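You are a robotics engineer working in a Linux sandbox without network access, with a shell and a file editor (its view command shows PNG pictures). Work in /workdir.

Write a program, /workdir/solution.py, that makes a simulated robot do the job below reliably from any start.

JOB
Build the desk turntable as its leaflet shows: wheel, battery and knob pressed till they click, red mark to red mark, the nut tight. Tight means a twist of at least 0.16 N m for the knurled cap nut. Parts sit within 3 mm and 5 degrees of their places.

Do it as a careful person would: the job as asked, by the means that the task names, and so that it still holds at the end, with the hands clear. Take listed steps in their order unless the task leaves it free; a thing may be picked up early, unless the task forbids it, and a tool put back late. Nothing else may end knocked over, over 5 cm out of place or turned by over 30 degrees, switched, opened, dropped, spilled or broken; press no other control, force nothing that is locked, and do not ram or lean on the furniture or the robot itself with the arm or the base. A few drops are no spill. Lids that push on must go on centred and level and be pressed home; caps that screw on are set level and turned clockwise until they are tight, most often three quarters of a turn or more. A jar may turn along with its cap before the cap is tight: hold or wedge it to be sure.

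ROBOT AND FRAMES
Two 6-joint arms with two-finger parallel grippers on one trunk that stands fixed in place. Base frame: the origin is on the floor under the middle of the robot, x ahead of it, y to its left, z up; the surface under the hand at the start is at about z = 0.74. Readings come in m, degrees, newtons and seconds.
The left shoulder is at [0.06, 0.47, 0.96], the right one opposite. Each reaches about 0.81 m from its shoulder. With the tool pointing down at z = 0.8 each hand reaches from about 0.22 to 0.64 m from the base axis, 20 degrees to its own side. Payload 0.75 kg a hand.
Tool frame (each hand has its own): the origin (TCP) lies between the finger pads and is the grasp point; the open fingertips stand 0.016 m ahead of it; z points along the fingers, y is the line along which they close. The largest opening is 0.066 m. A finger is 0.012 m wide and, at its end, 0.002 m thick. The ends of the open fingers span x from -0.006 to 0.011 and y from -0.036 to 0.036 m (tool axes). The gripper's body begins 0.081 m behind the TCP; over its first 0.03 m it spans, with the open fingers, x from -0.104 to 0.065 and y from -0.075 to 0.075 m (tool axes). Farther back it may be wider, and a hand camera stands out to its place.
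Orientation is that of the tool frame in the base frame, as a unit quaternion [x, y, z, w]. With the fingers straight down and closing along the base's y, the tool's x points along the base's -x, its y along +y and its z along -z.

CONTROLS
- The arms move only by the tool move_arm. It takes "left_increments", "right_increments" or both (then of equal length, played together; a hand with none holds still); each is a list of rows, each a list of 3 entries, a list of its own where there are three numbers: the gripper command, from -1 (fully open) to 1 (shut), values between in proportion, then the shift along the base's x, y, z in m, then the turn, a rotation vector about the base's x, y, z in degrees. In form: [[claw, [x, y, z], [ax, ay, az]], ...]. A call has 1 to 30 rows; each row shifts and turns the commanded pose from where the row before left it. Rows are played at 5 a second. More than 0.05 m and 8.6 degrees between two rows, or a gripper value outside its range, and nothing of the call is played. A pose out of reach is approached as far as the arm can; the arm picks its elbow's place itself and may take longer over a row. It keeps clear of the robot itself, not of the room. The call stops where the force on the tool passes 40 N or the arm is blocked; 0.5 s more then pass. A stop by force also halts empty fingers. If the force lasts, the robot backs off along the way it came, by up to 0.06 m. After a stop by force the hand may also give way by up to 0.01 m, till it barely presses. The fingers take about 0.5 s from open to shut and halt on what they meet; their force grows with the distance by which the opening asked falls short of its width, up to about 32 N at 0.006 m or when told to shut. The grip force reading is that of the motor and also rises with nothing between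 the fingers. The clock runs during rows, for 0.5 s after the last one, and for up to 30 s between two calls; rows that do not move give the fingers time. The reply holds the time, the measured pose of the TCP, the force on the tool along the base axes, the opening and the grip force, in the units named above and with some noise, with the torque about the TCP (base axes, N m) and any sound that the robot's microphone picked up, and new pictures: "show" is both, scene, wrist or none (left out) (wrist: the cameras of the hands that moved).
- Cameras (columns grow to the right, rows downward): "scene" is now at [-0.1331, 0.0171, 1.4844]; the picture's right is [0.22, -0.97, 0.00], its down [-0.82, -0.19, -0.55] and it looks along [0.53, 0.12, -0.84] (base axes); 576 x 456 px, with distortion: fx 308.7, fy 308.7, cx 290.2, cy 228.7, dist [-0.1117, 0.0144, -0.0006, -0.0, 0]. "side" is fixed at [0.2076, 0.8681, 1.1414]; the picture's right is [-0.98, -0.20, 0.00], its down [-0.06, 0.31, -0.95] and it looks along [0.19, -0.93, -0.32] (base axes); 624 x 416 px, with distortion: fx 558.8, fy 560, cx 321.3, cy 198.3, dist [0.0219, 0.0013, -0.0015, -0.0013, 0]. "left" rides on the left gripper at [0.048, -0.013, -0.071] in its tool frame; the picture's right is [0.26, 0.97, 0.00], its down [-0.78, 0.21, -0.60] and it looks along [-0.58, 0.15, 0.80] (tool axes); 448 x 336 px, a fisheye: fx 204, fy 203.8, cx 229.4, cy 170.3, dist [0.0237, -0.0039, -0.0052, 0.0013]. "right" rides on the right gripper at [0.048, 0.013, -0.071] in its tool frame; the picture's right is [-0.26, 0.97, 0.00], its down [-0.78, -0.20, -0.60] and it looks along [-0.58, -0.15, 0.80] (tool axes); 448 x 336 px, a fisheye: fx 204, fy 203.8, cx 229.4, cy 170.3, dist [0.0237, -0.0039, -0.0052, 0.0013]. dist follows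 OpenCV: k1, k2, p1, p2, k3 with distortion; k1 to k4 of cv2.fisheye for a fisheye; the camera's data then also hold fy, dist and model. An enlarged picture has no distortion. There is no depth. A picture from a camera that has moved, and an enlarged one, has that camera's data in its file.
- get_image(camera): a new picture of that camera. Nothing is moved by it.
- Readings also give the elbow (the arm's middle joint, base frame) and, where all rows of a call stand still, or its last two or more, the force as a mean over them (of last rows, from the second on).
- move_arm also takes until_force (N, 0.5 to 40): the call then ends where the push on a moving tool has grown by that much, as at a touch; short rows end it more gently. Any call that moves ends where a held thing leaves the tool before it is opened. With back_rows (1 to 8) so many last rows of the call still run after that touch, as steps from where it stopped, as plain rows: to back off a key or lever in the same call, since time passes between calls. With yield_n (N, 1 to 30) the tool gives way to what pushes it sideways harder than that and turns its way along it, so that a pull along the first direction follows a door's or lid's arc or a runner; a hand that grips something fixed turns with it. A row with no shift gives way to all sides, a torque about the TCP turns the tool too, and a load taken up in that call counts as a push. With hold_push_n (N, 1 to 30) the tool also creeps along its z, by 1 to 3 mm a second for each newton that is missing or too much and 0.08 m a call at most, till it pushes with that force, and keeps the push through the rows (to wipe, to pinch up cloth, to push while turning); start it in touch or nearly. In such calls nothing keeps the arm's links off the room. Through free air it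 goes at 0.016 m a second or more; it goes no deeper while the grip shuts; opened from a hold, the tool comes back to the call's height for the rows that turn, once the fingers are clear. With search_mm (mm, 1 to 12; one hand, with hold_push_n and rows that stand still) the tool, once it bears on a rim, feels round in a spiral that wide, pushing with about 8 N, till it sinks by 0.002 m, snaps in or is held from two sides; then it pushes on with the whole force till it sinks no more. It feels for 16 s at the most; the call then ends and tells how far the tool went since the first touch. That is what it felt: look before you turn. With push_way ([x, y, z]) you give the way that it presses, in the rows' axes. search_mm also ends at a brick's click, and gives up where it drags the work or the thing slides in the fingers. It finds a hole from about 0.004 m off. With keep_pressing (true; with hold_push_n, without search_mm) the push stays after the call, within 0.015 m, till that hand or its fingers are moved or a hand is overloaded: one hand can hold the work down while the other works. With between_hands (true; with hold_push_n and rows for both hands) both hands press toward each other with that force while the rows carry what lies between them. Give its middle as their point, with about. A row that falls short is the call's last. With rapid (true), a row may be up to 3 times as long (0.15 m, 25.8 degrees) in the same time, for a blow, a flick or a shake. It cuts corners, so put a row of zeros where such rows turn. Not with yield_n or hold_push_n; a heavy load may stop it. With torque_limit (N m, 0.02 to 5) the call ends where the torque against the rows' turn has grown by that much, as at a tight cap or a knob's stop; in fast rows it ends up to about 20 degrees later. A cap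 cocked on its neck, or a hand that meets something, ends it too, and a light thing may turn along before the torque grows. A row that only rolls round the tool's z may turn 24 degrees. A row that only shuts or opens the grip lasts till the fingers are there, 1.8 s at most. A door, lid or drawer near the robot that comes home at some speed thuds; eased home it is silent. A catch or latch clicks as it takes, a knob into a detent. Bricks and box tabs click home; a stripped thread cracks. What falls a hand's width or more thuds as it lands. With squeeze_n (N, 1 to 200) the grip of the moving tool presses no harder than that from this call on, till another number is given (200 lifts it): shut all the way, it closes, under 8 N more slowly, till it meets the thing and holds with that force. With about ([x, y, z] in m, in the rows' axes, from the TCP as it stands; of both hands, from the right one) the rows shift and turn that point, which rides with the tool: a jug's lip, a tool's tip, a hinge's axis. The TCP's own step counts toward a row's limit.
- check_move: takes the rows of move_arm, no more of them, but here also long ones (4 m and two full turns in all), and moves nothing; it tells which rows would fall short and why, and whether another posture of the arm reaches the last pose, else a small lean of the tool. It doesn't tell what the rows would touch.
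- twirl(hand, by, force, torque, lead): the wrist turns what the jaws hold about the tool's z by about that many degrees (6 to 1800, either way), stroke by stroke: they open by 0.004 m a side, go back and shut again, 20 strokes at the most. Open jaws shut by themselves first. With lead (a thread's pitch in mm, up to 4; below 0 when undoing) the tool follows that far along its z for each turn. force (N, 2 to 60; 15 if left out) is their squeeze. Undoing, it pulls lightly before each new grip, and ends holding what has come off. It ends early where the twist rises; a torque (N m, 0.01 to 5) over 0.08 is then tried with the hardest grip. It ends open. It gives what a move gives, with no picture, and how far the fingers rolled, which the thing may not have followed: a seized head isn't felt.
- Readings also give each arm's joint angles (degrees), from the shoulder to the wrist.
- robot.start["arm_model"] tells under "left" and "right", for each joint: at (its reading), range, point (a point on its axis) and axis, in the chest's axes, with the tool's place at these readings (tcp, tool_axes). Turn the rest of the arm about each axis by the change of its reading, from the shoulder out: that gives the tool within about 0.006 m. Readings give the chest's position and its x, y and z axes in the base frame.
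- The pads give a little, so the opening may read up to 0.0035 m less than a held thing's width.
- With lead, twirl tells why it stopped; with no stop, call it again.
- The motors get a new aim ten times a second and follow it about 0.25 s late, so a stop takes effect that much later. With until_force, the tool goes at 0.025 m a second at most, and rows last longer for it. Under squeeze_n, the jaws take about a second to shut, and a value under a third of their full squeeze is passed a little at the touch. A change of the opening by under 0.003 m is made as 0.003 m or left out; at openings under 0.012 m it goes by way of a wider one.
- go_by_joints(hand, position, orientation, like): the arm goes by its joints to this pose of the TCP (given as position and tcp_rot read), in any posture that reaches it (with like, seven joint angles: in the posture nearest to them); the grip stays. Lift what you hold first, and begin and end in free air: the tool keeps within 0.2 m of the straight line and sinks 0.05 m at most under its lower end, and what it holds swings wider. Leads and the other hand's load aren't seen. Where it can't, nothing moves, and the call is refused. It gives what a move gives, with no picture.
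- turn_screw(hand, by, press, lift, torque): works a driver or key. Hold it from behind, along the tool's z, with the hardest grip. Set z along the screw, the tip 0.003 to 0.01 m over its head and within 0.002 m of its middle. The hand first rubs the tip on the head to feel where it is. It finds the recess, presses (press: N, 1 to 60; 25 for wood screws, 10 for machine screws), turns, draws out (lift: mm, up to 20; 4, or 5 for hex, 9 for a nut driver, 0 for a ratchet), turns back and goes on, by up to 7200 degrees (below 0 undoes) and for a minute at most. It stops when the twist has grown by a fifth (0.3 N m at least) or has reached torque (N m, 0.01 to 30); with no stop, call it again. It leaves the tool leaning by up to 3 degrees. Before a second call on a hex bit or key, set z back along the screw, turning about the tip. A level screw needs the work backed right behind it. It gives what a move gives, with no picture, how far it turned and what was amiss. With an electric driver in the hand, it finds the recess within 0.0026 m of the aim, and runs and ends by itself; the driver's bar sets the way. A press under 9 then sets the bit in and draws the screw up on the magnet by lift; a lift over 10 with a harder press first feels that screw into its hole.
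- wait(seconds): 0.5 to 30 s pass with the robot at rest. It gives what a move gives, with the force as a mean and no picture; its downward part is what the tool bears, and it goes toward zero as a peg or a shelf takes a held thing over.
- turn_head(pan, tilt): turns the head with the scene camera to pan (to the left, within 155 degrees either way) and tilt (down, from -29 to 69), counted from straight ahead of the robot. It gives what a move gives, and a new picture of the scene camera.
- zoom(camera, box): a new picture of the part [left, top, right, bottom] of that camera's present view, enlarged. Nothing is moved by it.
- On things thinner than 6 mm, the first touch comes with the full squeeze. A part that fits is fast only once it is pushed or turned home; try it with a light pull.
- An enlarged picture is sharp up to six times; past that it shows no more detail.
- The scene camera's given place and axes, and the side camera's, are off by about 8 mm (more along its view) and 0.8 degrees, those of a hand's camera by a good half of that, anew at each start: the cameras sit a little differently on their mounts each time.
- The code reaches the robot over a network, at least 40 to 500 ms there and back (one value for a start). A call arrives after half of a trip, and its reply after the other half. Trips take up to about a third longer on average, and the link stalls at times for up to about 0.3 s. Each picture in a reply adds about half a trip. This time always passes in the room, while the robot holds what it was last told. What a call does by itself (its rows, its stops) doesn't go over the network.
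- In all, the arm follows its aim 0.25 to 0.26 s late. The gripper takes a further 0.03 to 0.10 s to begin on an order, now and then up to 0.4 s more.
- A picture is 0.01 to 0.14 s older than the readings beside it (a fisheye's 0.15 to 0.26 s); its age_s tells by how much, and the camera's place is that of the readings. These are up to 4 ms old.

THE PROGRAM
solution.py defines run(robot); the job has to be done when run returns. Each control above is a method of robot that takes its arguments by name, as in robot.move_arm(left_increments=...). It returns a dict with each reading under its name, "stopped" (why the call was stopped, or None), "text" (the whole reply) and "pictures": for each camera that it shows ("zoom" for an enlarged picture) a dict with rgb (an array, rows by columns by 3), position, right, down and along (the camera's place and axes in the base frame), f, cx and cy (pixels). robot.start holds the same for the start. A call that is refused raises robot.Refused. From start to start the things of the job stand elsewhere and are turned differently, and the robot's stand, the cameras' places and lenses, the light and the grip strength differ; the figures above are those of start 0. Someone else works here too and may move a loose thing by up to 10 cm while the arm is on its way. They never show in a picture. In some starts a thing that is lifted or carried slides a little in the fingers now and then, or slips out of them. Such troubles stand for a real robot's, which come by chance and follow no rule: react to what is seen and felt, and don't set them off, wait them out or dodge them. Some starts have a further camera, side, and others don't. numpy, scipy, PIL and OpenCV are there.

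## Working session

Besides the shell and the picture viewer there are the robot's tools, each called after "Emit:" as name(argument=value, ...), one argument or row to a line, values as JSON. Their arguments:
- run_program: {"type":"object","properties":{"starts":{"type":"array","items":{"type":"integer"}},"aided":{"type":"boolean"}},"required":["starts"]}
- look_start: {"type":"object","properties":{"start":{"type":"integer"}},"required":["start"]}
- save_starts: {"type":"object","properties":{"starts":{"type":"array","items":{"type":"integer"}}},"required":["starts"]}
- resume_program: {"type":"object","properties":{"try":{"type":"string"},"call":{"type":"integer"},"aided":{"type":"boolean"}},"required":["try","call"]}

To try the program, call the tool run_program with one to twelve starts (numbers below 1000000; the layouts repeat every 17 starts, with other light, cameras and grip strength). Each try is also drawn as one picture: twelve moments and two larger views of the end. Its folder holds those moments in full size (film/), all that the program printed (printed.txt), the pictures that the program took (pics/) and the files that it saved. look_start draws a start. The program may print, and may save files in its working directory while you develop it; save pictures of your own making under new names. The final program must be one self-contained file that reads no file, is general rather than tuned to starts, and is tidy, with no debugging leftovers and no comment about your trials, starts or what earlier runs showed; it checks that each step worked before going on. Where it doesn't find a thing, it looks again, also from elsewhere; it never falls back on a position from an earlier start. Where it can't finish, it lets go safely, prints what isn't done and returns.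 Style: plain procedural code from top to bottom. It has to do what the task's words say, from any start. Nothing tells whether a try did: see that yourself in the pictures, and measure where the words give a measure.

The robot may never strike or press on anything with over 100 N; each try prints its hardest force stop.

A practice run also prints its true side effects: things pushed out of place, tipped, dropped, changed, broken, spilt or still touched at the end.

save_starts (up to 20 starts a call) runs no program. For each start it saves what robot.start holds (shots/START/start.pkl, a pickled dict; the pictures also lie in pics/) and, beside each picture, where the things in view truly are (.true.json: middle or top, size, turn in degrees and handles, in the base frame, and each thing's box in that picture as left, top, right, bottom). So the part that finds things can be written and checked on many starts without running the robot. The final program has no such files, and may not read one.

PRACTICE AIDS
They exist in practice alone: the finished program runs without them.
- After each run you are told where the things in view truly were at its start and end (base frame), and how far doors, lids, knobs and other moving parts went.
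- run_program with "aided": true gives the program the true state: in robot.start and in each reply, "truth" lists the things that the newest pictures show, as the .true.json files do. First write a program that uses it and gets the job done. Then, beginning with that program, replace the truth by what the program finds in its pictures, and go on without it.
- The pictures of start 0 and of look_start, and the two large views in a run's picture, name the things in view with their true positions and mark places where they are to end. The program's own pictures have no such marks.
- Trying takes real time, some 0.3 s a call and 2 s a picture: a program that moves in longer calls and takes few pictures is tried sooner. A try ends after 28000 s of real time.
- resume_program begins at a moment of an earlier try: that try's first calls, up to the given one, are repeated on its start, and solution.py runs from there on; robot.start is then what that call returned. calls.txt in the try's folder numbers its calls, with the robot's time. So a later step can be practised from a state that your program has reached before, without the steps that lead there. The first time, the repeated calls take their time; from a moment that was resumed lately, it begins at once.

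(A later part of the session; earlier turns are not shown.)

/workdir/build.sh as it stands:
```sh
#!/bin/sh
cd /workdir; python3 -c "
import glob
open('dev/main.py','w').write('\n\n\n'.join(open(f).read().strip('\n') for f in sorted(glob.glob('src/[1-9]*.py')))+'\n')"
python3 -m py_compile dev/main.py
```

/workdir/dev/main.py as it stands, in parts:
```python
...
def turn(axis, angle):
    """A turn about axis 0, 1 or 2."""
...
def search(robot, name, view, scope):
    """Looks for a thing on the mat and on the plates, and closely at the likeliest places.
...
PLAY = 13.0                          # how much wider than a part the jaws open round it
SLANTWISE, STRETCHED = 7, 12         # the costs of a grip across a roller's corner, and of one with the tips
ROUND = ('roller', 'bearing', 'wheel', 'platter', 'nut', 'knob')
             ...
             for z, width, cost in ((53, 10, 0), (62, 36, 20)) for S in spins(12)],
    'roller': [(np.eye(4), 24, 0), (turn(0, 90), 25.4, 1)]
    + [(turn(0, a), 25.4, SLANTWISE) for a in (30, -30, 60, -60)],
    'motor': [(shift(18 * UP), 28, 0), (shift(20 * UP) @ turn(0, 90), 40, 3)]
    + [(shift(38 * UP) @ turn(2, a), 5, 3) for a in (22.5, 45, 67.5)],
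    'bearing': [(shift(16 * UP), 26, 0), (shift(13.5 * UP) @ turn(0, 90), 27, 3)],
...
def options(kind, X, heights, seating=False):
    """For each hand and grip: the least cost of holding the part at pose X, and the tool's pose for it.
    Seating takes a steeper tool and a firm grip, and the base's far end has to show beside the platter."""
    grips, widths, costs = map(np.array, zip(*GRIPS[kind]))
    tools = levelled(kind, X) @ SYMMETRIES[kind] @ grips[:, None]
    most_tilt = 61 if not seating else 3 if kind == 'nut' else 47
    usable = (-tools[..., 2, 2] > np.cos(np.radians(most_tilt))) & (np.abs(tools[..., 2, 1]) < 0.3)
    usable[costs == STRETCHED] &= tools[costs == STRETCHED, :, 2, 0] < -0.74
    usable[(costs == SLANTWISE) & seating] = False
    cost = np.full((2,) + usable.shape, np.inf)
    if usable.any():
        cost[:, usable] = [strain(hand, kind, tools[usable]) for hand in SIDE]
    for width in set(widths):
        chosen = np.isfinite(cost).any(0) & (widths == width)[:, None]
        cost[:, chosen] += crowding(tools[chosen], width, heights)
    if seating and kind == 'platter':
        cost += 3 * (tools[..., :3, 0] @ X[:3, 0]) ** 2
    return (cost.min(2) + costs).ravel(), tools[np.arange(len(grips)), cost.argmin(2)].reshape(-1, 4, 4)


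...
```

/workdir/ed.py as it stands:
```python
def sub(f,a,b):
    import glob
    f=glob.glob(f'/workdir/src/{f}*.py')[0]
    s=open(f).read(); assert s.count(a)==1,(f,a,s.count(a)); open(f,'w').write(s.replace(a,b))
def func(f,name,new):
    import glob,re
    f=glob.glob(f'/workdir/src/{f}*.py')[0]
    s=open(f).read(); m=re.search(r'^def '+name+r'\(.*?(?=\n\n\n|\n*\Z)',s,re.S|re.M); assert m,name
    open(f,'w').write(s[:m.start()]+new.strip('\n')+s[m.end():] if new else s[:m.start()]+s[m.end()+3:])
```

```bash
cd /workdir && cat st.py | head -40; cat > t52.py <<'E'
"""insertion attempts by kind and grip width"""
import glob,re,sys,collections
C=collections.defaultdict(list)
for f in sorted(sum((glob.glob(f'runs/{r}_start*/log.txt') for r in sys.argv[1:]),[])):
    cur=None;w=None;kind=None
    for l in open(f):
        m=re.search(r'\]\s+advance (\w+)',l)
        if m and not l.split(']')[1].strip().startswith('='): kind=m[1]
        m=re.search(r'= pick .*width=([\d.]+).*put=<[^>]* t([\d.]+)',l)
        if m: w=(m[1],float(m[2]))
        if re.search(r'\]\s+insert ',l): cur=0
        if cur is not None and re.search(r'= (lower_in|hook_in|start_thread)',l): cur+=1
        if cur is not None and '= insert' in l:
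            C[kind,w[0]].append(f"{cur}{'x' if '-> None' in l else ''}"+(f"({f.split('/')[1][-3:]},t{w[1]:.0f})" if cur>3 or '-> None' in l else '')); cur=None
for k in sorted(C):
    c=collections.Counter(C[k]); print(k,len(C[k]),dict(sorted(c.items())))
E
python3 t52.py 033 035 037
```

```text
import re,glob,sys,numpy as np,collections
np.set_printoptions(precision=2,suppress=True,linewidth=200)
I=collections.defaultdict(list); C=collections.defaultdict(list); Hd=collections.defaultdict(list); P=collections.defaultdict(list); B=[]
K=['roller']*3+'motor bearing wheel platter nut guard knob battery'.split()
for f in sorted(sum([glob.glob(f'runs/{p}*/log.txt') for p in sys.argv[1:]],[])):
    part=None; n=0
    for l in open(f):
        if m:=re.search(r'\] +advance (\w+)',l): part=m[1]
        if m:=re.search(r'= inspect \w+ (\w+).*\[\[(.*)\]\] (\S+)',l): I[m[1]].append(float(m[2].split(',')[-1])*(-1 if m[3]=='None' else 1))
        if m:=re.search(r'= check_seat \w+ (\d+) .*(True|False)\) \[\[(.*?)\]\] \[(.*)\]',l): C[K[int(m[1])]].append([float(m[3].split(',')[-1]),*map(float,m[4].split())])
        if m:=re.search(r'= find_held .*\[\[(.*?)\]\]',l): Hd[part].append(float(m[1])); n+=1
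        if m:=re.search(r'= find_base .*\[\[(.*?)\]\]',l): B.append(float(m[1].split(',')[-1].strip(' [')))
        if re.search(r'\] +insert ',l): n=0
        if re.search(r'= insert ',l): P[part].append(n if '<' in l else -n)
print('inspect'); [print(' ',k,len(v),np.sort(v)[:8],np.median(v)) for k,v in I.items()]
print('held'); [print(' ',k,len(v),np.sort(v)[:6],np.median(v)) for k,v in Hd.items()]
print('base',np.sort(B)[:10],np.median(B))
print('seat')
for k,v in C.items():
    v=np.array(v); print(' ',k,len(v),'q',v[:,0].min(),'xy',np.sort(np.hypot(v[:,1],v[:,2]))[-3:],'z',np.percentile(v[:,3],[0,10,50,90,100]),'ang',np.sort(np.linalg.norm(v[:,4:],axis=1))[-3:])
print('pecks'); [print(' ',k,dict(sorted(collections.Counter(v).items()))) for k,v in P.items()]
('battery', '50') 32 {'1': 30, '2': 2}
('bearing', '26') 35 {'1': 29, '2': 6}
('guard', '12') 30 {'1': 27, '2': 3}
('guard', '40') 3 {'1': 1, '2': 2}
('knob', '22') 33 {'1': 19, '2': 14}
('motor', '28') 35 {'1': 24, '2': 10, '3': 1}
('nut', '28') 33 {'1': 33}
('platter', '36') 33 {'1': 25, '2': 8}
('roller', '24') 97 {'0x(149,t7)': 1, '1': 91, '2': 4, '3': 1}
('roller', '25.40') 11 {'1': 10, '2': 1}
('wheel', '30') 35 {'1': 23, '2': 11, '3': 1}
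```

```bash
cd /workdir && python3 - <<'E'
from ed import *
sub(6,"SLANTWISE, STRETCHED = 7, 12         # the costs of a grip across a roller's corner, and of one with the tips",
      "LOOSE, STRETCHED = 7, 12             # the costs of a grip that is too loose for seating, and of one with the tips")
sub(6,"""    'roller': [(np.eye(4), 24, 0), (turn(0, 90), 25.4, 1)]
    + [(turn(0, a), 25.4, SLANTWISE) for a in (30, -30, 60, -60)],""",
"""    'roller': [(np.eye(4), 24, 0), (turn(0, 90), 25.4, 1)] + [(turn(0, a), 25.4, LOOSE) for a in (30, -30, 60, -60)],""")
sub(6,"turn(2, a), 5, 3) for a in","turn(2, a), 5, LOOSE) for a in")
sub(6,"(costs == SLANTWISE)","(costs == LOOSE)")
E
./build.sh; awk 'length>120' dev/main.py; grep -n "SLANTWISE" dev/main.py t48.py; cat t48.py; cat simsum
```

```text
"""whole job at the planning level: t48.py first_seed count [p_drop] [module]"""
import sys,glob,pickle,time,copy,importlib,os; sys.path.insert(0,'dev')
os.environ['OMP_NUM_THREADS']=os.environ['OPENBLAS_NUM_THREADS']='1'
import numpy as np, cv2; cv2.setNumThreads(1)
M=importlib.import_module(os.environ.get('MOD','main')); globals().update({k:v for k,v in vars(M).items() if not k.startswith('__')})
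FILES=sorted(glob.glob('states/*.pkl')); G={}
def sh(X): return f"({X[0,3]:.0f},{X[1,3]:.0f} up{X[2,2]:.1f} y{heading(X[:,0]):.0f})"
def dense(kind,X):
    e=SHAPES[kind]['edges']; return apply(X,np.concatenate([e[:,0]*t+e[:,1]*(1-t) for t in np.linspace(0,1,3 if SIZES[kind]<30 else 12)]))
def clash(name,X,grow):
    k=kind_of(name); mine=moved(SHAPES[k],X)['solids']
    return (inside(dense(k,X),obstacles(name)+WORLD['leaflet'],grow).any() or any(inside(dense(kind_of(o),Y),mine,grow).any() for o,Y in THINGS.items() if o!=name and norm((X-Y)[:2,3])<SIZES[k]+SIZES[kind_of(o)]+40))
def mover(name):
    rng=G['rng']; X=THINGS[name]; k=kind_of(name)
    for _ in range(60):
        a=rng.uniform(0,6.283); d=rng.uniform(40,100); p=middle_of(k,X)
        Y=twisted(X,np.r_[d*np.cos(a),d*np.sin(a),0,0,0,rng.uniform(-10,10)],p)
        Y=raised(Y,TABLE-corners(k,Y)[:,2].min())
        if WORLD['around'][cell_of(corners(k,Y))].all() and not clash(name,Y,2):
            THINGS[name]=Y; G['log'].append(f'MOVED {name} {sh(Y)}'); return
def dropped(name,move):
    rng=G['rng']; k=kind_of(name); p0=middle_of(k,THINGS[name])
    rests=[r for r,_ in RESTS[k]]+([UPSIDE_DOWN,turn(1,-90)] if k=='battery' else [])
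    for _ in range(60):
        a=rng.uniform(0,6.283); p=p0+(move['put'][:3,3]-p0)*rng.random()**2+rng.uniform(0,40)*np.array([np.cos(a),np.sin(a),0])
        Y=resting(k,turn(2,rng.uniform(0,360))@rests[rng.integers(len(rests)) if rng.random()<0.6 else 0],p[0],p[1],floor_under(p))
        if WORLD['around'][cell_of(p)] and not clash(name,Y,-0.5):
            THINGS[name]=Y; G['log'].append(f'DROP {name} {sh(Y)}'); return
def took(name,seat,shunned):
    move=M.plan(name,seat,shunned); G['n']+=1
    if move is None: G['log'].append(f'noplan {name}'); return
    if G['n']==G['event']: return mover(name)
    if name!='base' and G['rng'].random()<G['drop']: return dropped(name,move)
    return move
def advance(robot,name,step,stand=None,shunned=None):
    kind,seat=STEPS[step]; move=took(name,(THINGS['base'] if stand is None else stand)@seat,shunned)
    if move is None: return
    if move['place'] is None: del THINGS[name]; WORLD['done'][step]=name; G['log'].append(f'fit {name} {move["cost"]:.1f}')
    else:
        THINGS[name]=twisted(move['place'],G['rng'].normal(0,1,6)*[2,2,0,0,0,2],move['place'][:3,3]); G['log'].append(f'aside {name} {sh(THINGS[name])} {move["cost"]:.0f}')
def pull_base(robot,stand):
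    if took('base',stand,None) is None: return
    X=THINGS['base']; way=(stand-X)[:3,3]; rng=G['rng']
    err=(heading(-way)-heading(X[:,0])+180)%360-180
    a=np.sign(err)*min(abs(err),rng.uniform(0,1)**1.5*45*norm(way)/200)
    for share in (1,0.7,0.4,0):
        Y=twisted(stand,np.r_[rng.normal(0,3,2),0,0,0,a*share],apply(stand,SPINDLE))
        if not clash('base',Y,0): break
    THINGS['base']=Y; G['log'].append(f'pull {sh(Y)}')
def nudge(robot,name,push):
    THINGS[name]=shift(push['step'])@THINGS[name]; G['log'].append(f'nudge {name} {sh(THINGS[name])}')
def examine(robot,name): G['log'].append(f'examine {name}'); return True
def survey(robot):
    h=relief(obstacles()); hid=widened(h,3)>TABLE
    for k in range(1,30): hid|=np.roll(h,k,0)-TABLE>k*CELL*1.3
    WORLD['bare']=(WORLD['area']&~hid&((G['bare']|G['taken'])>0)).astype('u1')
import functools; M.hand_points=functools.lru_cache(None)(M.hand_points)
no=lambda *a,**k:None
for k,v in dict(advance=advance,pull_base=pull_base,examine=examine,survey=survey,audit=no,shift_gaze=no,look_around=no,wake=no,park=no,nudge=nudge).items(): setattr(M,k,v)
OFF={0:(0,100),1:(-50,50),3:(-50,150),8:(0,-50),9:(-50,0),15:(-50,50)}
def off(f): return np.array(OFF.get(int(f[7:10])%17,(0,0)),float)
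SPOTS={}
for f in {int(f[7:10])%17:f for f in FILES}.values():
    for n,X in pickle.load(open(f,'rb'))[1].items(): SPOTS.setdefault(kind_of(n),[]).append(middle_of(kind_of(n),X)[:2]-off(f))
def layout(f,rng):
    d=off(f); THINGS.clear(); u=rng.uniform
    THINGS['holder']=on_table(*(d+[523,185]+(rng.random()<0.4)*rng.normal(0,1,2)*[25,14]),-90+rng.normal(0,2))
    for n in ['base']+[n for n in NAMES if n not in('base','holder')]:
        k=kind_of(n)
        for _ in range(500):
            p=SPOTS[k][rng.integers(len(SPOTS[k]))]+rng.normal(0,1,2)*(8 if k=='base' else 15 if k=='platter' else 35)
            if k not in('base','platter') and rng.random()<0.12: p=np.array([u(280,660),u(-350,255)])
            if n==G.get('far'): a=u(.62,.72); p=np.array([60,-470])+u(728,742)*np.array([np.cos(a),np.sin(a)])-d; p=np.clip(p,-355,664)
            if not(275<p[0]<665 and -355<p[1]<295): continue
            p=np.r_[p+d,0]; yaw=u(-105,-75)+180*(rng.random()<0.12) if k=='base' else u(0,360)
            floor=floor_under(p) if k=='roller' and floor_under(p)==TABLE+12 else TABLE
            X=resting(k,turn(2,yaw)@RESTS[k][int(k=='roller' and rng.random()<0.12)][0],p[0],p[1],floor)
            H=THINGS.pop('holder') if k=='roller' else None
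            bad=clash(n,X,u(5,15) if k=='roller' else u(8,20))
            if H is not None: THINGS['holder']=H; bad=bad or clash(n,raised(X,0.3),-0.2)
            if not bad and WORLD['area'][cell_of(corners(k,X))].all(): THINGS[n]=X; break
        else: return layout(f,rng)
def job(seed,drop):
    rng=np.random.default_rng(seed); f=FILES[seed%len(FILES)]
    for d,s in zip((ARMS,THINGS,WORLD),pickle.load(open(f,'rb'))): d.clear(); d.update(s)
    if os.environ.get('FAR'): G['far']=rng.choice(['motor','bearing','wheel','nut','knob','roller 1']); f=[f for f in FILES if not off(f).any()][seed%10]; WORLD.update(pickle.load(open(f,'rb'))[2]); THINGS.update(pickle.load(open(f,'rb'))[1])
    taken=cv2.dilate((relief(obstacles())>TABLE).astype('u1'),np.ones((25,15))); layout(f,rng)
    G.update(rng=rng,n=0,event=int(rng.integers(1,8) if rng.random()<0.7 else rng.integers(8,18)),drop=drop,log=[],bare=WORLD['bare'].copy(),taken=taken)
    most=idle=0; stall=0
    while M.steps_due() and idle<M.PATIENCE:
        n=G['n']; M.next_move(None); stall=stall+1 if n==G['n'] else 0
        if stall>2: break
        idle=0 if len(WORLD['done'])>most else idle+1; most=max(most,len(WORLD['done']))
    return f,not M.steps_due()
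if __name__=='__main__':
    seeds=range(int(sys.argv[1]),int(sys.argv[1])+int(sys.argv[2])) if sys.argv[2]!='-' else eval(sys.argv[1]+',')
    os.makedirs('dead',exist_ok=True)
    for seed in seeds:
        t=time.time(); f,ok=job(seed,float(sys.argv[3]))
        print(seed,f[7:10],'ok' if ok else 'FAIL',G['n'],f'{time.time()-t:.0f}s','|'.join(G['log']),flush=True)
        if not ok: pickle.dump((ARMS,THINGS,WORLD),open(f'dead/{seed}.pkl','wb'))
#!/bin/bash
cat "$@" | awk '{c[$3]++; n+=$4} END{for(k in c)printf "%s %d  ",k,c[k]; print "moves",n/NR}'
grep -h FAIL "$@" | awk -F'|' '{split($1,a," "); s=a[1]" "a[2]; for(i=1;i<=NF;i++) if($i~/MOVED|DROP/||i>NF-4&&$i!=$(i-1)) s=s" | "$i; print s}' | cut -c1-${W:-230}
```

```bash
cd /workdir && (timeout 540 python3 t48.py 5000 60 0.04 > v/s1.txt 2>&1 &) ; FAR=1 timeout 540 python3 t48.py 6000 60 0.0 > v/s2.txt 2>&1; sleep 3; ./simsum v/s1.txt; ./simsum v/s2.txt
```

```text
ok 24  FAIL 2  moves 19
5015 124 | MOVED roller 2 (366,32 up0.7 y139) | DROP nut (345,-41 up1.0 y-54) | examine nut
5019 129 | 5019 129 FAIL 8 9s MOVED guard (289,-24 up1.0 y-33) | fit roller 3 1.7 | examine motor
ok 18  FAIL 1  moves 19.0526
6007 132 | MOVED roller 2 (693,122 up0.0 y44) | examine roller 2
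```

```bash
cd /workdir && cat src/1_geometry.py src/2_things.py
```

```text
"""Builds the desk turntable.

Every part is found by fitting its outline to the pictures. The base is pulled into easy reach,
and the parts are fitted in the leaflet's order, each one checked before the next.
Lengths are in mm, angles in degrees, forces in N; a pose is a 4 x 4 matrix.
"""
from itertools import product

import cv2
import numpy as np
from numpy.linalg import inv, norm
from scipy.optimize import least_squares
from scipy.spatial import ConvexHull
from scipy.spatial.transform import Rotation

TABLE = 740.0
SIDE = {'left': 1, 'right': -1}
OTHER = {'left': 'right', 'right': 'left'}
UP = np.array([0.0, 0.0, 1.0])

ARMS = {}    # for each hand: its readings, its command, its calibration and what it holds
THINGS = {}  # the pose of each thing that lies on the table
WORLD = {}   # the maps of the table, the head camera's data, and how far the job has got


# ---------------------------------------------------------------- geometry

def unit(v):
    return v / (norm(v, axis=-1, keepdims=True) + 1e-12)


def shift(p):
    T = np.eye(4)
    T[:3, 3] = p
    return T


def turn(axis, angle):
    """A turn about axis 0, 1 or 2."""
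    T = np.eye(4)
    i, j = (axis + 1) % 3, (axis + 2) % 3
    T[i, i] = T[j, j] = np.cos(np.radians(angle))
    T[j, i] = np.sin(np.radians(angle))
    T[i, j] = -T[j, i]
    return T


def pose(R, p):
    T = shift(p)
    T[:3, :3] = R
    return T


def apply(T, points):
    return np.asarray(points, float) @ T[:3, :3].T + T[:3, 3]


def raised(T, height):
    return shift(UP * height) @ T


def twisted(T, step, about):
    """T shifted by step[:3] and turned by step[3:] about a point."""
    R = Rotation.from_rotvec(step[3:], degrees=True).as_matrix()
    return pose(R, about + step[:3] - R @ about) @ T


def offset(T, start, about=None):
    """The step by which twisted() takes start to T."""
    about = start[:3, 3] if about is None else about
    D = T @ inv(start)
    return np.r_[apply(D, about) - about, Rotation.from_matrix(D[:3, :3]).as_rotvec(degrees=True)]


def angle_between(a, b):
    return np.degrees(np.arccos(np.clip(unit(a) @ unit(b), -1, 1)))


def heading(v):
    return np.degrees(np.arctan2(v[1], v[0]))


def on_table(x, y, yaw=0):
    return shift([x, y, TABLE]) @ turn(2, yaw)


# ---------------------------------------------------------------- shapes
# A shape has edges (two ends and the normals of the two faces) and convex solids.

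def circle(r, z, x=0, y=0, n=32):
    a = np.arange(n) * 2 * np.pi / n
    r = r / np.cos(np.pi / n) ** 0.67
    return np.c_[x + r * np.cos(a), y + r * np.sin(a), np.full(n, z)]


def rectangle(width, length, z, x=0, y=0, r=0, n=6):
    return np.array([[x + sx * (width / 2 - r) + r * np.cos(a), y + sy * (length / 2 - r) + r * np.sin(a), z]
                     for k, (sx, sy) in enumerate([(1, 1), (-1, 1), (-1, -1), (1, -1)])
                     for a in (k + np.linspace(0, 1, n if r else 1)) * np.pi / 2])


def solid(points):
    """The convex hull of the points, without edges."""
    points = np.array(points, float)
    planes = np.unique(ConvexHull(points).equations.round(4), axis=0)
    middle = (points.min(0) + points.max(0)) / 2
    body = planes[:, :3], -planes[:, 3], middle, norm(points - middle, axis=1).max()
    return {'edges': np.zeros((0, 4, 3)), 'solids': [body]}


def loft(*rings):
    """The convex body through rings of equally many points."""
    v = np.array(rings, float)
    w = np.roll(v, -1, 1)
    side = unit(np.cross(w[1:] - v[:-1], v[1:] - w[:-1]))
    cap = np.tile(UP, (1, v.shape[1], 1))
    face = np.concatenate([-cap, side, cap])
    edges = np.concatenate([np.stack([v, w, face[:-1], face[1:]], 2).reshape(-1, 4, 3),
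                            np.stack([v[:-1], v[1:], side, np.roll(side, 1, 1)], 2).reshape(-1, 4, 3)])
    return {'edges': edges, 'solids': solid(v.reshape(-1, 3))['solids']}


def lathe(*profile, x=0, y=0, n=32):
    return loft(*[circle(r, z, x, y, n) for r, z in profile])


def block(width, length, bottom, top, x=0, y=0, r=0):
    return loft(rectangle(width, length, bottom, x, y, r), rectangle(width, length, top, x, y, r))


def mark(ring, normal=UP, closed=True):
    """A line drawn on a face."""
    v = np.array(ring, float)
    n = np.tile(unit(np.array(normal, float)), (len(v), 1))
    edges = np.stack([v, np.roll(v, -1, 0), n, 0 * n], 1)
    return {'edges': edges if closed else edges[:-1], 'solids': []}


def moved(shape, T):
    R = T[:3, :3]
    edges = shape['edges'] @ R.T
    edges[:, :2] += T[:3, 3]
    return {'edges': edges,
            'solids': [(n @ R.T, d + n @ R.T @ T[:3, 3], apply(T, c), r) for n, d, c, r in shape['solids']]}


def join(*shapes):
    return {'edges': np.concatenate([np.zeros((0, 4, 3))] + [s['edges'] for s in shapes]),
            'solids': [body for s in shapes for body in s['solids']]}


def inside(points, solids, grow):
    """Which of the points lie in one of the solids, grown by a margin."""
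    result = np.zeros(len(points), bool)
    for normals, distances, _, _ in solids:
        result |= (points @ normals.T < distances + grow).all(1)
    return result


def hidden(points, eye, solids, grow):
    """Which of the points have one of the solids, grown by a margin, between them and the eye."""
    result = np.zeros(len(points), bool)
    if not solids or not len(points):
        return result
    ray = eye - points
    way = unit(ray)
    to_solid = np.array([body[2] for body in solids])[:, None] - points
    along = np.maximum((to_solid * way).sum(2), 0)
    reach = np.array([body[3] for body in solids])[:, None] + 1.5 * max(grow, 0)
    near = (to_solid ** 2).sum(2) - along ** 2 < reach ** 2
    for i in np.nonzero(near.any(1))[0]:
        normals, distances = solids[i][:2]
        k = np.nonzero(near[i] & ~result)[0]
        rate = ray[k] @ normals.T
        t = (distances + grow - points[k] @ normals.T) / np.where(np.abs(rate) < 1e-9, 1e-9, rate)
        enters = np.where(rate <= -1e-9, t, 0).max(1, initial=0)
        result[k] = enters < np.where(rate > -1e-9, t, 1).min(1, initial=1)
    return result


# ---------------------------------------------------------------- the kit
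# Each part's own frame has z up as it is fitted and its origin under its middle;
# a roller's has z along the axle and its origin in the middle.

SPINDLE = np.array([-45.0, 0.0, 0.0])
FORKS = [shift(SPINDLE) @ turn(2, a) @ shift([50, 0, 0]) for a in (180, 60, -60)]


def fork_shape(floor):
    pieces = []
    for x in (-9.3, 9.3):
        pieces.append(block(5, 15.7, floor, floor + 11.7, x))
        pieces += [loft(rectangle(5, 5.5, floor + 11.7, x, side * 5.1), rectangle(5, 2.9, floor + 21, x, side * 6.6))
                   for side in (-1, 1)]
    return join(*pieces)


def pin_shape(x, y, top):
    return lathe((2.9, 14), (2.9, top - 0.8), (2.1, top), x=x, y=y, n=16)


def cap_shape(bottom, top):
    """One of the motor's two end plates."""
    return loft(*[rectangle(28 - 2 * inset, 28 - 2 * inset, z, r=3.1 - inset)
                  for inset, z in ((0.6, bottom), (0, bottom + 0.6), (0, top - 0.6), (0.6, top))])


SHAFT = lathe((2.45, 30), (2.45, 39), (1.45, 40), n=16)

SHAPES = {
    'base': join(
        block(250, 150, 0, 14, r=12.2),
        lathe((5, 14), (5, 70.3), (4.3, 71), x=-45, n=20), lathe((4, 71), (4, 79.8), (2.8, 81), x=-45, n=20),
        mark(rectangle(28.6, 28.6, 14.01, 40.3)), mark(rectangle(22.6, 50.5, 14.01, 100, 25)),
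        mark(rectangle(22, 6.3, 14.1, 100, 56.6)),
        pin_shape(50, 33, 28), pin_shape(50, -33, 28), pin_shape(100, -48, 26),
        *[moved(fork_shape(14), T) for T in FORKS]),
    'holder': join(
        block(60, 180, 0, 12, r=6),
        *[moved(fork_shape(11), shift([0, y, 0]) @ turn(2, 90)) for y in (-60, 0, 60)]),
    'roller': join(
        lathe((10.5, -6), (12, -4.5), (12, 4.5), (10.5, 6)), lathe((3, -12.7), (3, 12.7), n=16)),
    'motor': join(
        cap_shape(0, 6.7), block(26.9, 26.9, 6.7, 22.3, r=2.9), cap_shape(22.3, 30), SHAFT),
    'bearing': join(
        lathe((13, 0), (13, 26.5), (12.5, 27)), mark(circle(6.2, 27.01)), mark(circle(6.2, -0.01), -UP)),
    'wheel': join(
        lathe((13.5, 0), (15, 1.5), (15, 12.5), (13.5, 14)), mark(circle(9, 14.01))),
    'platter': join(
        lathe((70, 0), (70, 8), n=48), lathe((18, 8), (18, 30)), mark(circle(5.4, 30.01))),
    'nut': lathe((14, 0), (14, 14.5), (12.5, 16)),
    'guard': join(
        block(36, 82, 41.5, 44, r=8), block(12, 40, 44, 56, r=3.2), block(3, 64, 0, 41.5, x=16.3),
        lathe((8, 0), (8, 41.5), y=33, n=20), lathe((8, 0), (8, 41.5), y=-33, n=20)),
    'knob': lathe((11, 0), (11, 18.5), (9.5, 20)),
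    'battery': join(
        loft(rectangle(20, 48, 0, r=0.3, n=2), rectangle(22, 50, 1, r=1, n=2),
             rectangle(22, 50, 29, r=1, n=2), rectangle(20, 48, 30, r=0.3, n=2)),
        mark(rectangle(19, 8.2, 30.05, y=19))),
}

MIDDLES = {kind: (shape['edges'][:, 0].min(0) + shape['edges'][:, 0].max(0)) / 2 for kind, shape in SHAPES.items()}
SIZES = {kind: norm(shape['edges'][:, 0] - MIDDLES[kind], axis=1).max() for kind, shape in SHAPES.items()}

NAMES = ['base', 'platter', 'holder', 'guard', 'battery', 'wheel', 'knob', 'bearing', 'motor',
         'roller 1', 'roller 2', 'roller 3', 'nut']

# Colour against the mat (logarithms of red / green, blue / green and brightness), and its spread.
TONES = {
    'base': ((0.09, -0.02, -0.3), (0.04, 0.04, 0.25)),
    'holder': ((0.09, -0.02, -0.3), (0.04, 0.04, 0.25)),
    'platter': ((0.12, -0.04, -1.25), (0.15, 0.15, 0.45)),
    'guard': ((0.3, -1.35, -0.45), (0.15, 0.45, 0.45)),
    'battery': ((-0.55, 0.5, -0.5), (0.35, 0.2, 0.5)),
    'wheel': ((1.0, -0.6, -0.6), (0.4, 0.45, 0.5)),
    'knob': ((-0.6, -0.53, -0.55), (0.25, 0.15, 0.5)),
    'bearing': ((0.25, -1.4, -0.75), (0.12, 0.5, 0.45)),
    'motor': ((0.05, 0.0, -1.4), (0.2, 0.2, 0.5)),
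    'roller': ((0.13, -0.14, 0.15), (0.05, 0.05, 0.25)),
    'nut': ((0.095, -0.05, -0.02), (0.035, 0.04, 0.3)),
}

# The ways a thing may lie, the usual ones first, and the turn after which it looks the same again (0: round).
UPRIGHT, ON_SIDE, UPSIDE_DOWN = np.eye(4), turn(1, 90), turn(1, 180)
RESTS = {
    'base': [(UPRIGHT, 360)],
    'holder': [(UPRIGHT, 180)],
    'platter': [(UPRIGHT, 0)],
    'guard': [(UPRIGHT, 360)],
    'battery': [(ON_SIDE, 180), (UPRIGHT, 180), (turn(0, 90), 180)],
    'wheel': [(UPRIGHT, 0), (UPSIDE_DOWN, 0), (ON_SIDE, 360)],
    'knob': [(UPRIGHT, 0), (UPSIDE_DOWN, 0), (ON_SIDE, 360)],
    'bearing': [(UPRIGHT, 0), (ON_SIDE, 180)],
    'motor': [(UPRIGHT, 90), (ON_SIDE, 360)],
    'roller': [(ON_SIDE, 180), (turn(1, 43), 360), (UPRIGHT, 0)],
    'nut': [(UPRIGHT, 0), (UPSIDE_DOWN, 0), (ON_SIDE, 360)],
}

# The leaflet's steps: the part and its seat in the base's frame.
STEPS = [('roller', T @ shift([0, 0, 29.5]) @ turn(1, 90)) for T in FORKS] + [
    ('motor', shift([40.3, 0, 7.5])),
    ('bearing', shift(SPINDLE + 14.3 * UP)),
    ('wheel', shift([40.3, 0, 38.5])),
    ('platter', shift(SPINDLE + 41.3 * UP)),
    ('nut', shift(SPINDLE + 71.5 * UP)),
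    ('guard', shift([50, 0, 14])),
    ('knob', shift([100, -48, 14])),
    ('battery', shift([100, 25, 8])),
]

# One finger in the tool's frame, the hand being shut: its outline in the hand's camera, and its body.
FINGER = join(
    mark([[-16.66, 3.91, -25], [-2.5, 0.07, 16], [7.76, 0.15, 17.4], [14.3, 16.3, -16.5]], (0.6, 0, -0.8),
         closed=False),
    solid([[-2.5, 0, 16], [7.8, 0, 17.4], [7.8, 1, 17.4], [-2.5, 1, 16],
           [-20, 5, -35], [22, 5, -35], [-14, 25, -35], [18, 25, -35]]),
    solid([[-20, 5, -33], [21, 5, -29], [-14, 25, -33], [19, 24, -27], [26, 5, -36], [26, 24, -35], [28, 5, -45],
           [28, 26, -45], [-24, 6, -45], [-24, 26, -45], [22, 7, -81], [22, 26, -81], [-20, 7, -81], [-20, 26, -81]]))


def fingers_shape(opening):
    return join(*[moved(FINGER, pose(np.diag([1, side, 1]), [0, side * opening / 2, 0])) for side in (1, -1)])
```

```bash
cd /workdir && cat src/3_arms.py src/4_seeing.py src/7_calibrate.py
```

```text
# ---------------------------------------------------------------- arms
# Joints: waist, shoulder, elbow, forearm roll, wrist pitch, tool roll.

UPPER_ARM, ELBOW_BEND = np.hypot(60, 300), heading([300, 60])
FOREARM, HAND = 300.0, 199.7
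WIDEST = 66.0
CRUISE = 165.0                                       # the height over the table at which the hands travel
STIFFNESS = np.array([43, 265, 227, 78, 37, 10.4])   # N m / rad
PARKED = np.array([-5.0, -20, 115, 0, 85, 0])
FLANGE = shift([0.6, 0, 0])                          # the fingers' frame in that of the readings


def shoulder(hand):
    return np.array([60.0, 470.0 * SIDE[hand], 960.0])


def chain(hand, q):
    """The tool's pose, and the place and the axis of each joint."""
    s = -SIDE[hand]
    waist = shift(shoulder(hand)) @ turn(2, s * q[0])
    elbow = waist @ turn(1, q[1]) @ shift([60, 0, 300]) @ turn(1, q[2] - 90)
    wrist = elbow @ shift([FOREARM, 0, 0]) @ turn(0, s * q[3])
    tool = wrist @ turn(1, q[4]) @ turn(0, s * q[5]) @ shift([HAND, 0, 0]) @ turn(1, 90)
    places = np.array([T[:3, 3] for T in (waist, waist, elbow, wrist, wrist, wrist)])
    axes = np.array([s * UP, waist[:3, 1], waist[:3, 1], s * wrist[:3, 0], wrist[:3, 1], s * tool[:3, 2]])
    return tool, places, axes


def forward(hand, q):
    return chain(hand, q)[0]


def inverse(hand, T, longest=UPPER_ARM + FOREARM - 0.01):
    """The joint angles that give a tool pose, or a stack of poses; out of reach, those of the stretched arm."""
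    s = -SIDE[hand]
    x, y, z = (T[..., :3, 3] - HAND * T[..., :3, 2] - shoulder(hand)).T
    span = np.clip(np.sqrt(x * x + y * y + z * z), 50, longest)
    rise = np.arccos((UPPER_ARM ** 2 + span ** 2 - FOREARM ** 2) / (2 * UPPER_ARM * span))
    bend = np.arccos((span ** 2 - UPPER_ARM ** 2 - FOREARM ** 2) / (2 * UPPER_ARM * FOREARM))
    waist, upper = np.arctan2(y, x), np.arctan2(np.hypot(x, y), z) - rise
    forearm = Rotation.from_euler('ZY', np.stack([waist, upper + bend - np.pi / 2], -1))
    W = (forearm.inv().as_matrix() @ T[..., :3, :3]).T
    q = [s * waist, upper, bend, s * np.arctan2(W[2, 1], -W[2, 2]), np.arccos(np.clip(W[2, 0], -1, 1)),
         s * np.arctan2(W[1, 0], -W[0, 0])]
    return np.degrees(q).T + [0, -ELBOW_BEND, ELBOW_BEND, 0, 0, 0]


def joints_for(hand, T):
    """The joint readings at which the fingers truly have the pose T."""
    return inverse(hand, T @ inv(FLANGE), 600) - ARMS[hand]['zero']


def reading_error(hand):
    """What takes the pose that is read to the true one, in the arm's present posture."""
    arm = ARMS[hand]
    return forward(hand, arm['joints'] + arm['zero']) @ inv(forward(hand, arm['joints']))


def tool_pose(hand):
    return reading_error(hand) @ ARMS[hand]['read'] @ FLANGE


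def height_over(hand, target):
    return tool_pose(hand)[2, 3] - target[2, 3]


def note(reply):
    """Takes over the readings of a reply, and counts the clicks heard."""
    WORLD['clicks'] += any(sound in str(reply.get('heard')) for sound in ('snap', 'click'))
    for hand, arm in ARMS.items():
        R = Rotation.from_quat(reply[hand + '_tcp_rot']).as_matrix()
        arm['read'] = pose(R, 1000 * np.array(reply[hand + '_position']))
        arm['joints'] = inverse(hand, arm['read'])
        arm['opening'] = 1000 * reply[hand + '_gripper_width']
    return reply


def command_for(hand, q, way, push=(0, 0, 0)):
    """The pose to ask for so that the joints, moving the given way, come to rest at q and push with a force."""
    tool, places, axes = chain(hand, q)
    reach = norm((places[3] - places[0])[:2]) / 1000
    sag = np.array([0.1, 0.05 - 2.95 * reach, -0.12, 0, -0.2, 0.14])
    friction = np.array([0.11, 0.38 + 1.5 * reach, 0.43, 0.15, 0.25, 0.15])
    torque = np.cross(axes, tool[:3, 3] - places) @ push / 1000
    return forward(hand, q + sag + friction * way + np.degrees(torque / STIFFNESS) + ARMS[hand]['trim'])


def halted(hand):
    """After a stop the robot holds the hand where it is, by a command that lies above it by about the arm's sag."""
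    arm = ARMS[hand]
    sag = offset(command_for(hand, arm['joints'], 0), arm['read'])
    arm['command'] = twisted(arm['read'], sag * 12 / max(norm(sag[:3]), 12), arm['read'][:3, 3])


def play(robot, hand, commands, still=2):
    """Sends the hand through the commanded poses. Tells whether it was not stopped on the way."""
    arm = ARMS[hand]
    rows = []
    for command in commands:
        step = offset(command, arm['command'])
        count = int(max(norm(step[:3]) / 48, norm(step[3:]) / 8.4)) + 1
        rows += [[arm['claw'], (step[:3] / count / 1000).tolist(), (step[3:] / count).tolist()]] * count
        arm['command'] = command
    rows += [[arm['claw'], [0, 0, 0], [0, 0, 0]]] * still
    for first in range(0, len(rows), 30):
        if note(robot.move_arm(**{hand + '_increments': rows[first:first + 30]}))['stopped']:
            halted(hand)
            return False
    return True


def line(hand, start, end, pace):
    """The joint readings along a straight line, pace mm apart."""
    step = offset(end, start)
    count = int(max(norm(step[:3]) / pace, norm(step[3:]) / 6)) + 1
    return [joints_for(hand, twisted(start, step * k / count, start[:3, 3])) for k in range(1, count + 1)]


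def follow(robot, hand, path, push=(0, 0, 0), still=2):
    """Moves the joints along a path, first taking up their friction."""
    path = np.array([ARMS[hand]['joints'], *path])
    ahead = np.arange(len(path))
    ways = np.clip((path[np.minimum(ahead + 2, len(path) - 1)] - path[np.maximum(ahead - 2, 0)]) / 0.15, -1, 1)
    return play(robot, hand, [command_for(hand, q, way, push) for q, way in zip(path, ways)], still)


def glide(robot, hand, target, pace=12, push=(0, 0, 0), still=2):
    return follow(robot, hand, line(hand, tool_pose(hand), target, pace), push, still)


def settle(robot, hand, target, within=0.7, tries=4):
    """Brings the fingers to the target through free air, learning what the arm lacks of its command.
    Tells whether they got near it unhindered."""
    arm = ARMS[hand]
    for _ in range(tries):
        error = offset(tool_pose(hand), target)
        if norm(error[:2]) < within and abs(error[2]) < 1.5 * within and norm(error[3:]) < 1.5:
            break
        unhindered = glide(robot, hand, target)
        arm['trim'] = np.clip(arm['trim'] + 0.5 * (joints_for(hand, target) - arm['joints']), -2, 2)
        if not unhindered or height_over(hand, target) > 12:
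            return False
    return norm((tool_pose(hand) - target)[:2, 3]) < within + 5


def aloft(T):
    return raised(T, max(TABLE + CRUISE - T[2, 3], 0))


def arc(hand, target):
    """Poses along the joints' easiest way from over the hand to over the target, high over everything."""
    start, end = joints_for(hand, aloft(tool_pose(hand))), joints_for(hand, aloft(target))
    count = int(np.max(np.abs(end - start) / [4, 5, 6, 7, 7, 7])) + 2
    return [aloft(forward(hand, q + ARMS[hand]['zero']) @ FLANGE) for q in np.linspace(start, end, count)]


def travel(robot, hand, target, over=None):
    """Goes straight up, along the arc or the poses given, and straight down to the target."""
    over = over or arc(hand, target)
    path = line(hand, tool_pose(hand), over[0], 30) + [joints_for(hand, T) for T in over[1:]]
    return follow(robot, hand, path + line(hand, over[-1], target, 25), still=3)


def claw_for(opening):
    return 1 - 2 * min(opening, WIDEST) / WIDEST


def set_jaws(robot, hand, opening, rows=3):
    ARMS[hand]['claw'] = claw_for(opening)
    return play(robot, hand, [], rows)


def roll(robot, hand, angle, pace, **limits):
    """Rolls the tool clockwise about its own axis, and rests. Returns the reply."""
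    arm = ARMS[hand]
    count = int(abs(angle) / pace) + 1
    rows = [[arm['claw'], [0, 0, 0], (arm['command'][:3, 2] * angle / count).tolist()]] * count
    rows += [[arm['claw'], [0, 0, 0], [0, 0, 0]]] * 2
    reply = note(robot.move_arm(**{hand + '_increments': rows}, **limits))
    arm['command'] = arm['command'] @ turn(2, angle)
    if reply['stopped']:
        halted(hand)
    return reply


def jump(robot, hand, q):
    """Goes by the joints, high in free air; afterwards the command is known exactly."""
    T = forward(hand, q)
    try:
        note(robot.go_by_joints(hand=hand, position=(T[:3, 3] / 1000).tolist(), like=np.insert(q, 2, 0).tolist(),
                                orientation=Rotation.from_matrix(T[:3, :3]).as_quat().tolist()))
        ARMS[hand].update(command=T, trim=np.zeros(6))
    except robot.Refused:
        travel(robot, hand, T)


def park(robot, hand):
    """Takes the hand out of the head camera's way."""
    if np.abs(ARMS[hand]['joints'] - PARKED).max() > 5 and glide(robot, hand, aloft(tool_pose(hand)), pace=25, still=0):
        jump(robot, hand, PARKED)


# ---------------------------------------------------------------- pictures

RIM = 60   # pixels round the edge maps


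def camera_pose(picture):
    u, _, v = np.linalg.svd(np.c_[picture['right'], picture['down'], picture['along']])
    return pose(u @ v, 1000 * np.array(picture['position']))


def zoom(robot, camera, box):
    """An enlarged picture, with the camera's corrected pose and what of the robot hides things in it."""
    picture = robot.zoom(camera=camera, box=[int(edge) for edge in box])['pictures']['zoom']
    view = {'image': cv2.GaussianBlur(picture['rgb'].astype('f4'), (0, 0), 0.8), 'f': picture['f'],
            'centre': np.array([picture['cx'], picture['cy']]) - 0.5, 'given': camera_pose(picture),
            'source': camera, 'blinds': []}
    if camera == 'scene':
        view['camera'] = view['given'] @ WORLD['head fix']
    else:
        arm = ARMS[camera]
        view['camera'] = reading_error(camera) @ view['given'] @ arm['eye fix']
        view['tool'] = view['camera'] @ inv(arm['eye'])
        view['blinds'] = moved(fingers_shape(arm['opening']), view['tool'])['solids']
    return view


def look(robot, camera, point, radius):
    """An enlarged picture of what lies within radius of the point."""
    if camera == 'scene':
        lens, place = WORLD['lens'], camera_pose(WORLD['lens']) @ WORLD['head fix']
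    else:
        lens, place = ARMS[camera]['lens'], tool_pose(camera) @ ARMS[camera]['eye']
    p = apply(inv(place), point)
    rim = np.clip((p[:2] + radius * np.array([[-1, 0], [0, -1], [1, 0], [0, 1]])) / max(p[2], 20), -1.3, 1.3)
    r = norm(rim, axis=1, keepdims=True) + 1e-9
    rim *= np.arctan(r) / r if lens['model'] == 'fisheye' else 1 + lens['dist'][0] * r ** 2 + lens['dist'][1] * r ** 4
    edges = (rim * lens['f'] + [lens['cx'], lens['cy']])[[0, 1, 2, 3], [0, 1, 0, 1]]
    height, width = lens['rgb'].shape[:2]
    return zoom(robot, camera, np.clip(edges, [0, 0, 40, 40], [width - 40, height - 40, width, height]))


def project(view, points):
    p = (points - view['camera'][:3, 3]) @ view['camera'][:3, :3]
    return view['f'] * p[..., :2] / np.maximum(p[..., 2:], 1e-3) + view['centre']


def in_picture(view, pixels, margin=3):
    height, width = view['image'].shape[:2]
    return ((pixels > margin) & (pixels < [width - 1 - margin, height - 1 - margin])).all(-1)


def sample(view, pixels):
    pixels = pixels.astype('f4')
    return cv2.remap(view['image'], pixels[..., 0], pixels[..., 1], cv2.INTER_LINEAR, borderMode=cv2.BORDER_REPLICATE)


def outline(shape, X, view, blinds=(), spacing=4):
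    """Points along the edges that show of the shape at pose X: in its own frame, as pixels, and their normals."""
    eye = apply(inv(X), view['camera'][:3, 3])
    a, b, n1, n2 = shape['edges'].transpose(1, 0, 2)
    sight = eye - (a + b) / 2
    way = unit(sight)
    face1, face2 = (n1 * way).sum(1), (n2 * way).sum(1)
    crease = (face1 > 0) & ((n1 * n2).sum(1) < 0.9)
    shows = np.where(n2.any(1), ((face1 > 0) != (face2 > 0)) | crease, face1 > 0.12)
    length = shows * norm(np.cross(b - a, way), axis=1) * view['f'] / norm(sight, axis=1) / spacing
    ends = np.cumsum(length)
    at = np.arange(0.5, ends[-1])
    k = np.searchsorted(ends, at)
    own = b[k] - ((ends[k] - at) / length[k])[:, None] * (b[k] - a[k])
    points = apply(X, own)
    pixels = project(view, points)
    seen = in_picture(view, pixels)
    seen[seen] = ~hidden(own[seen], eye, shape['solids'], -0.12)
    seen[seen] = ~hidden(points[seen], view['camera'][:3, 3], view['blinds'] + list(blinds), 0.5)
    along = unit(project(view, points + 0.1 * unit(b[k] - a[k]) @ X[:3, :3].T) - pixels)[seen]
    return own[seen], pixels[seen], np.c_[-along[:, 1], along[:, 0]]


def edges_across(view, pixels, normals, reach):
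    """The four strongest edges along each normal: how far off they are, and how strong."""
    steps = np.arange(-reach - 2, reach + 3)
    across = pixels[:, None] + steps[:, None] * normals[:, None]
    along = np.c_[normals[:, 1], -normals[:, 0]][:, None]
    profile = sum(sample(view, across + t * along) for t in (-3, -1.5, 0, 1.5, 3)) / 5
    slope = norm(profile[:, 2:] - profile[:, :-2], axis=2) / 3.5
    before, here, after = slope[:, :-2], slope[:, 1:-1], slope[:, 2:]
    strength = np.where((here > before) & (here >= after) & (here > 1.6), here, 0)
    place = steps[2:-2] + 0.5 * (before - after) / np.minimum(before - 2 * here + after, -1e-6)
    best = np.argsort(-strength, 1)[:, :4]
    strength = np.take_along_axis(strength, best, 1)
    return np.where(strength > 0.12 * strength[:, :1], np.take_along_axis(place, best, 1), 1e3), strength


def fit(shape, X, views, freedom, blinds=(), reaches=(8, 4, 3), expected=None, spacing=4):
    """Moves the shape from pose X onto the edges in the views. It keeps near the expected pose, by freedom
    (mm and degrees on each axis). Returns the pose and the share of its outline that lies on edges."""
    expected = X if expected is None else expected
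    middle = shape['edges'][:, 0].mean(0)
    stiffness = np.diag(1 / np.array(freedom, float) ** 2)
    for reach in reaches:
        found = [(view, *outline(view.get('shape', shape), X, view, blinds, spacing)) for view in views]
        found = [(view, own, pixels, normals, *edges_across(view, pixels, normals, reach))
                 for view, own, pixels, normals in found if len(own) > 5]
        if not found:
            return X, 0.0
        for scale in np.geomspace(reach / 2, max(0.6, reach / 6), 5):
            about = apply(X, middle)
            A, b, misses = stiffness.copy(), -stiffness @ offset(X, expected, apply(expected, middle)), []
            for view, own, pixels, normals, place, strength in found:
                points, camera = apply(X, own), view['camera']
                miss = place - ((project(view, points) - pixels) * normals).sum(1)[:, None]
                weight = np.minimum(strength / 6, 1) / (1 + (miss / scale) ** 2) ** 2
                best = np.arange(len(own)), weight.argmax(1)
                p = (points - camera[:3, 3]) @ camera[:3, :3]
                slope = np.c_[normals, -(normals * p[:, :2]).sum(1) / p[:, 2]] * view['f'] / p[:, 2:] @ camera[:3, :3].T
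                J = np.c_[slope, np.radians(np.cross(points - about, slope))]
                A += J.T @ (J * weight[best][:, None])
                b += J.T @ (weight[best] * miss[best])
                misses.append(miss[best])
            X = twisted(X, np.linalg.solve(A, b), about)
    return X, float(np.exp(-np.concatenate(misses) ** 2 / 2).mean())


def best_of(trials):
    """Of poses that come each with a score, the one with the highest."""
    return max(trials, key=lambda trial: trial[1])


def edge_maps(view, shrink):
    """How clearly an edge runs in each of twelve directions at each pixel of the shrunken picture."""
    if shrink not in view:
        image = cv2.resize(view['image'], None, fx=1 / shrink, fy=1 / shrink, interpolation=cv2.INTER_AREA)
        gx, gy = cv2.Sobel(image, cv2.CV_32F, 1, 0) / 8, cv2.Sobel(image, cv2.CV_32F, 0, 1) / 8
        xx, xy, yy = (gx * gx).mean(2), (gx * gy).mean(2), (gy * gy).mean(2)
        direction, strength = np.arctan2(2 * xy, xx - yy), np.sqrt(xx + yy)
        maps = [cv2.GaussianBlur(strength / (strength + 4) * np.maximum(np.cos(direction - k * np.pi / 6), 0) ** 2,
                                 (0, 0), 0.9) for k in range(12)]
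        view[shrink] = np.array([np.pad(m - 0.7 * cv2.blur(m, (9, 9)), RIM) for m in maps])
    return view[shrink]


def slide(shape, X, view, radius, blinds=(), shrink=2, level=True):
    """Slides the outline over the picture, up to radius mm. Returns the best match and the pose there,
    which keeps its height if level is set and its distance if not."""
    own, pixels, normals = outline(shape, X, view, blinds, 2 * shrink)
    if len(own) < 8:
        return 0.0, X
    camera, middle = view['camera'], apply(X, own.mean(0))
    pixel = shrink * apply(inv(camera), middle)[2] / view['f']
    span = min(int(radius / pixel) + 1, RIM - 1)
    maps = edge_maps(view, shrink)
    directions = np.round(np.arctan2(normals[:, 1], normals[:, 0]) * 12 / np.pi).astype(int) % 12
    score = np.zeros((2 * span + 1, 2 * span + 1), 'f4')
    for k, (x, y) in zip(directions, np.round((pixels + 0.5) / shrink - 0.5).astype(int) + RIM - span):
        score += maps[k, y:y + 2 * span + 1, x:x + 2 * span + 1]
    _, best, _, where = cv2.minMaxLoc(score)
    step = camera[:3, :2] @ (np.array(where) - span) * pixel
    if level:
        ray = middle + step - camera[:3, 3]
        step -= ray * step[2] / ray[2]
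    return best / len(own), shift(step) @ X


# ---------------------------------------------------------------- calibration

def find_fingers(robot, hand):
    """Finds where the hand's camera truly sits from the fingers' outlines at three openings."""
    arm = ARMS[hand]
    views = []
    for opening in (34, 50, WIDEST):
        set_jaws(robot, hand, opening, 4)
        view = zoom(robot, hand, (112, 84, 336, 252))
        view.update(camera=arm['eye'], blinds=[], shape=fingers_shape(arm['opening']))
        view['shape']['solids'] = []
        views.append(view)
    shape, trials = views[-1]['shape'], []
    for depth in (-10, -5, 0, 5, 10):
        X = slide(shape, shift(arm['eye'][:3, 2] * depth), views[-1], 14, shrink=3, level=False)[1]
        X = fit(shape, X, views[-1:], [5, 5, 5, 0.2, 0.2, 0.2], reaches=(16, 10, 6, 4))[0]
        trials.append(fit(shape, X, views, [4, 4, 4, 0.4, 0.4, 0.4], reaches=(6, 4, 3), expected=np.eye(4)))
    X, quality = best_of(trials)
    eye = inv(X) @ arm['eye']
    arm['eye fix'], arm['eye'] = arm['eye fix'] @ inv(arm['eye']) @ eye, eye
    return quality


def solve_zeros(sightings, base):
    """Finds the joints' zero errors and the base's pose from sightings of the base, and keeps them if they agree.
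    Returns the worst misfit."""
    def misfits(x):
        zeros, X = {'left': x[:6], 'right': x[6:12]}, on_table(*x[12:15]) @ shift(UP * x[15])
        errors = [offset(forward(hand, q + zeros[hand]) @ FLANGE, X @ tool) for hand, q, tool in sightings]
        priors = np.r_[x[:12] / np.tile([1, 1, 1, 4, 4, 4], 2), (x[12:14] - base[:2, 3]) / 12, x[15] / 2]
        return np.r_[np.ravel(np.array(errors) * [1, 1, 1, 4, 4, 4]), priors]

    result = least_squares(misfits, np.r_[np.zeros(12), base[:2, 3], heading(base[:, 0]), 0])
    misfit = np.abs(result.fun[:6 * len(sightings)]).max()
    if misfit <= 4:
        ARMS['left']['zero'], ARMS['right']['zero'] = result.x[:6], result.x[6:12]
        THINGS['base'] = on_table(*result.x[12:15]) @ shift(UP * result.x[15])
    return misfit


def sight_base(view, X):
    """The base's pose in a view from a camera whose place is uncertain, sought near X, and how well it fits."""
    trials = []
    for depth, yaw in ((0, 0), (0, -5), (0, 5), (20, 0), (-20, 0)):
        start = shift(view['camera'][:3, 2] * depth) @ X @ turn(2, yaw)
        start = slide(SHAPES['base'], start, view, 50, (), 4, level=False)[1]
        trials.append(fit(SHAPES['base'], start, [view], (30, 30, 30, 5, 5, 5), (), (16, 12, 8, 4, 3, 3)))
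    return best_of(trials)


def calibrate(robot):
    """Calibrates the fingers, the joints and the head camera by views of the base.
    Tells whether the views agree, which they don't if the base is moved meanwhile."""
    seen, sightings = THINGS['base'], []
    for hand in SIDE:
        ARMS[hand]['zero'] = np.zeros(6)
    for hand in SIDE:
        for k, (swing, tilt, distance) in enumerate([(0, 10, 350), (-35, 15, 290), (0, 25, 360), (35, 15, 290)]):
            centre = apply(THINGS['base'], 14 * UP)
            travel(robot, hand, viewpoint(hand, centre, swing, tilt, distance))
            if k == 0 and find_fingers(robot, hand) < 0.7:
                return False
            view = look(robot, hand, centre, 170)
            X, quality = sight_base(view, THINGS['base'])
            sightings.append((hand, ARMS[hand]['joints'], inv(X) @ view['tool']))
            if quality < 0.55 or solve_zeros(sightings, seen) > 4:
                return False
        park(robot, hand)
    view = look(robot, 'scene', apply(seen, 14 * UP), 150)
    X, quality = sight_base(view, seen)
    if quality < 0.55 or angle_between((X - view['camera'])[:3, 3], (seen - view['camera'])[:3, 3]) > 0.6:
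        return False
    WORLD['head fix'] = inv(view['given']) @ THINGS['base'] @ inv(X) @ view['camera']
    return True
```

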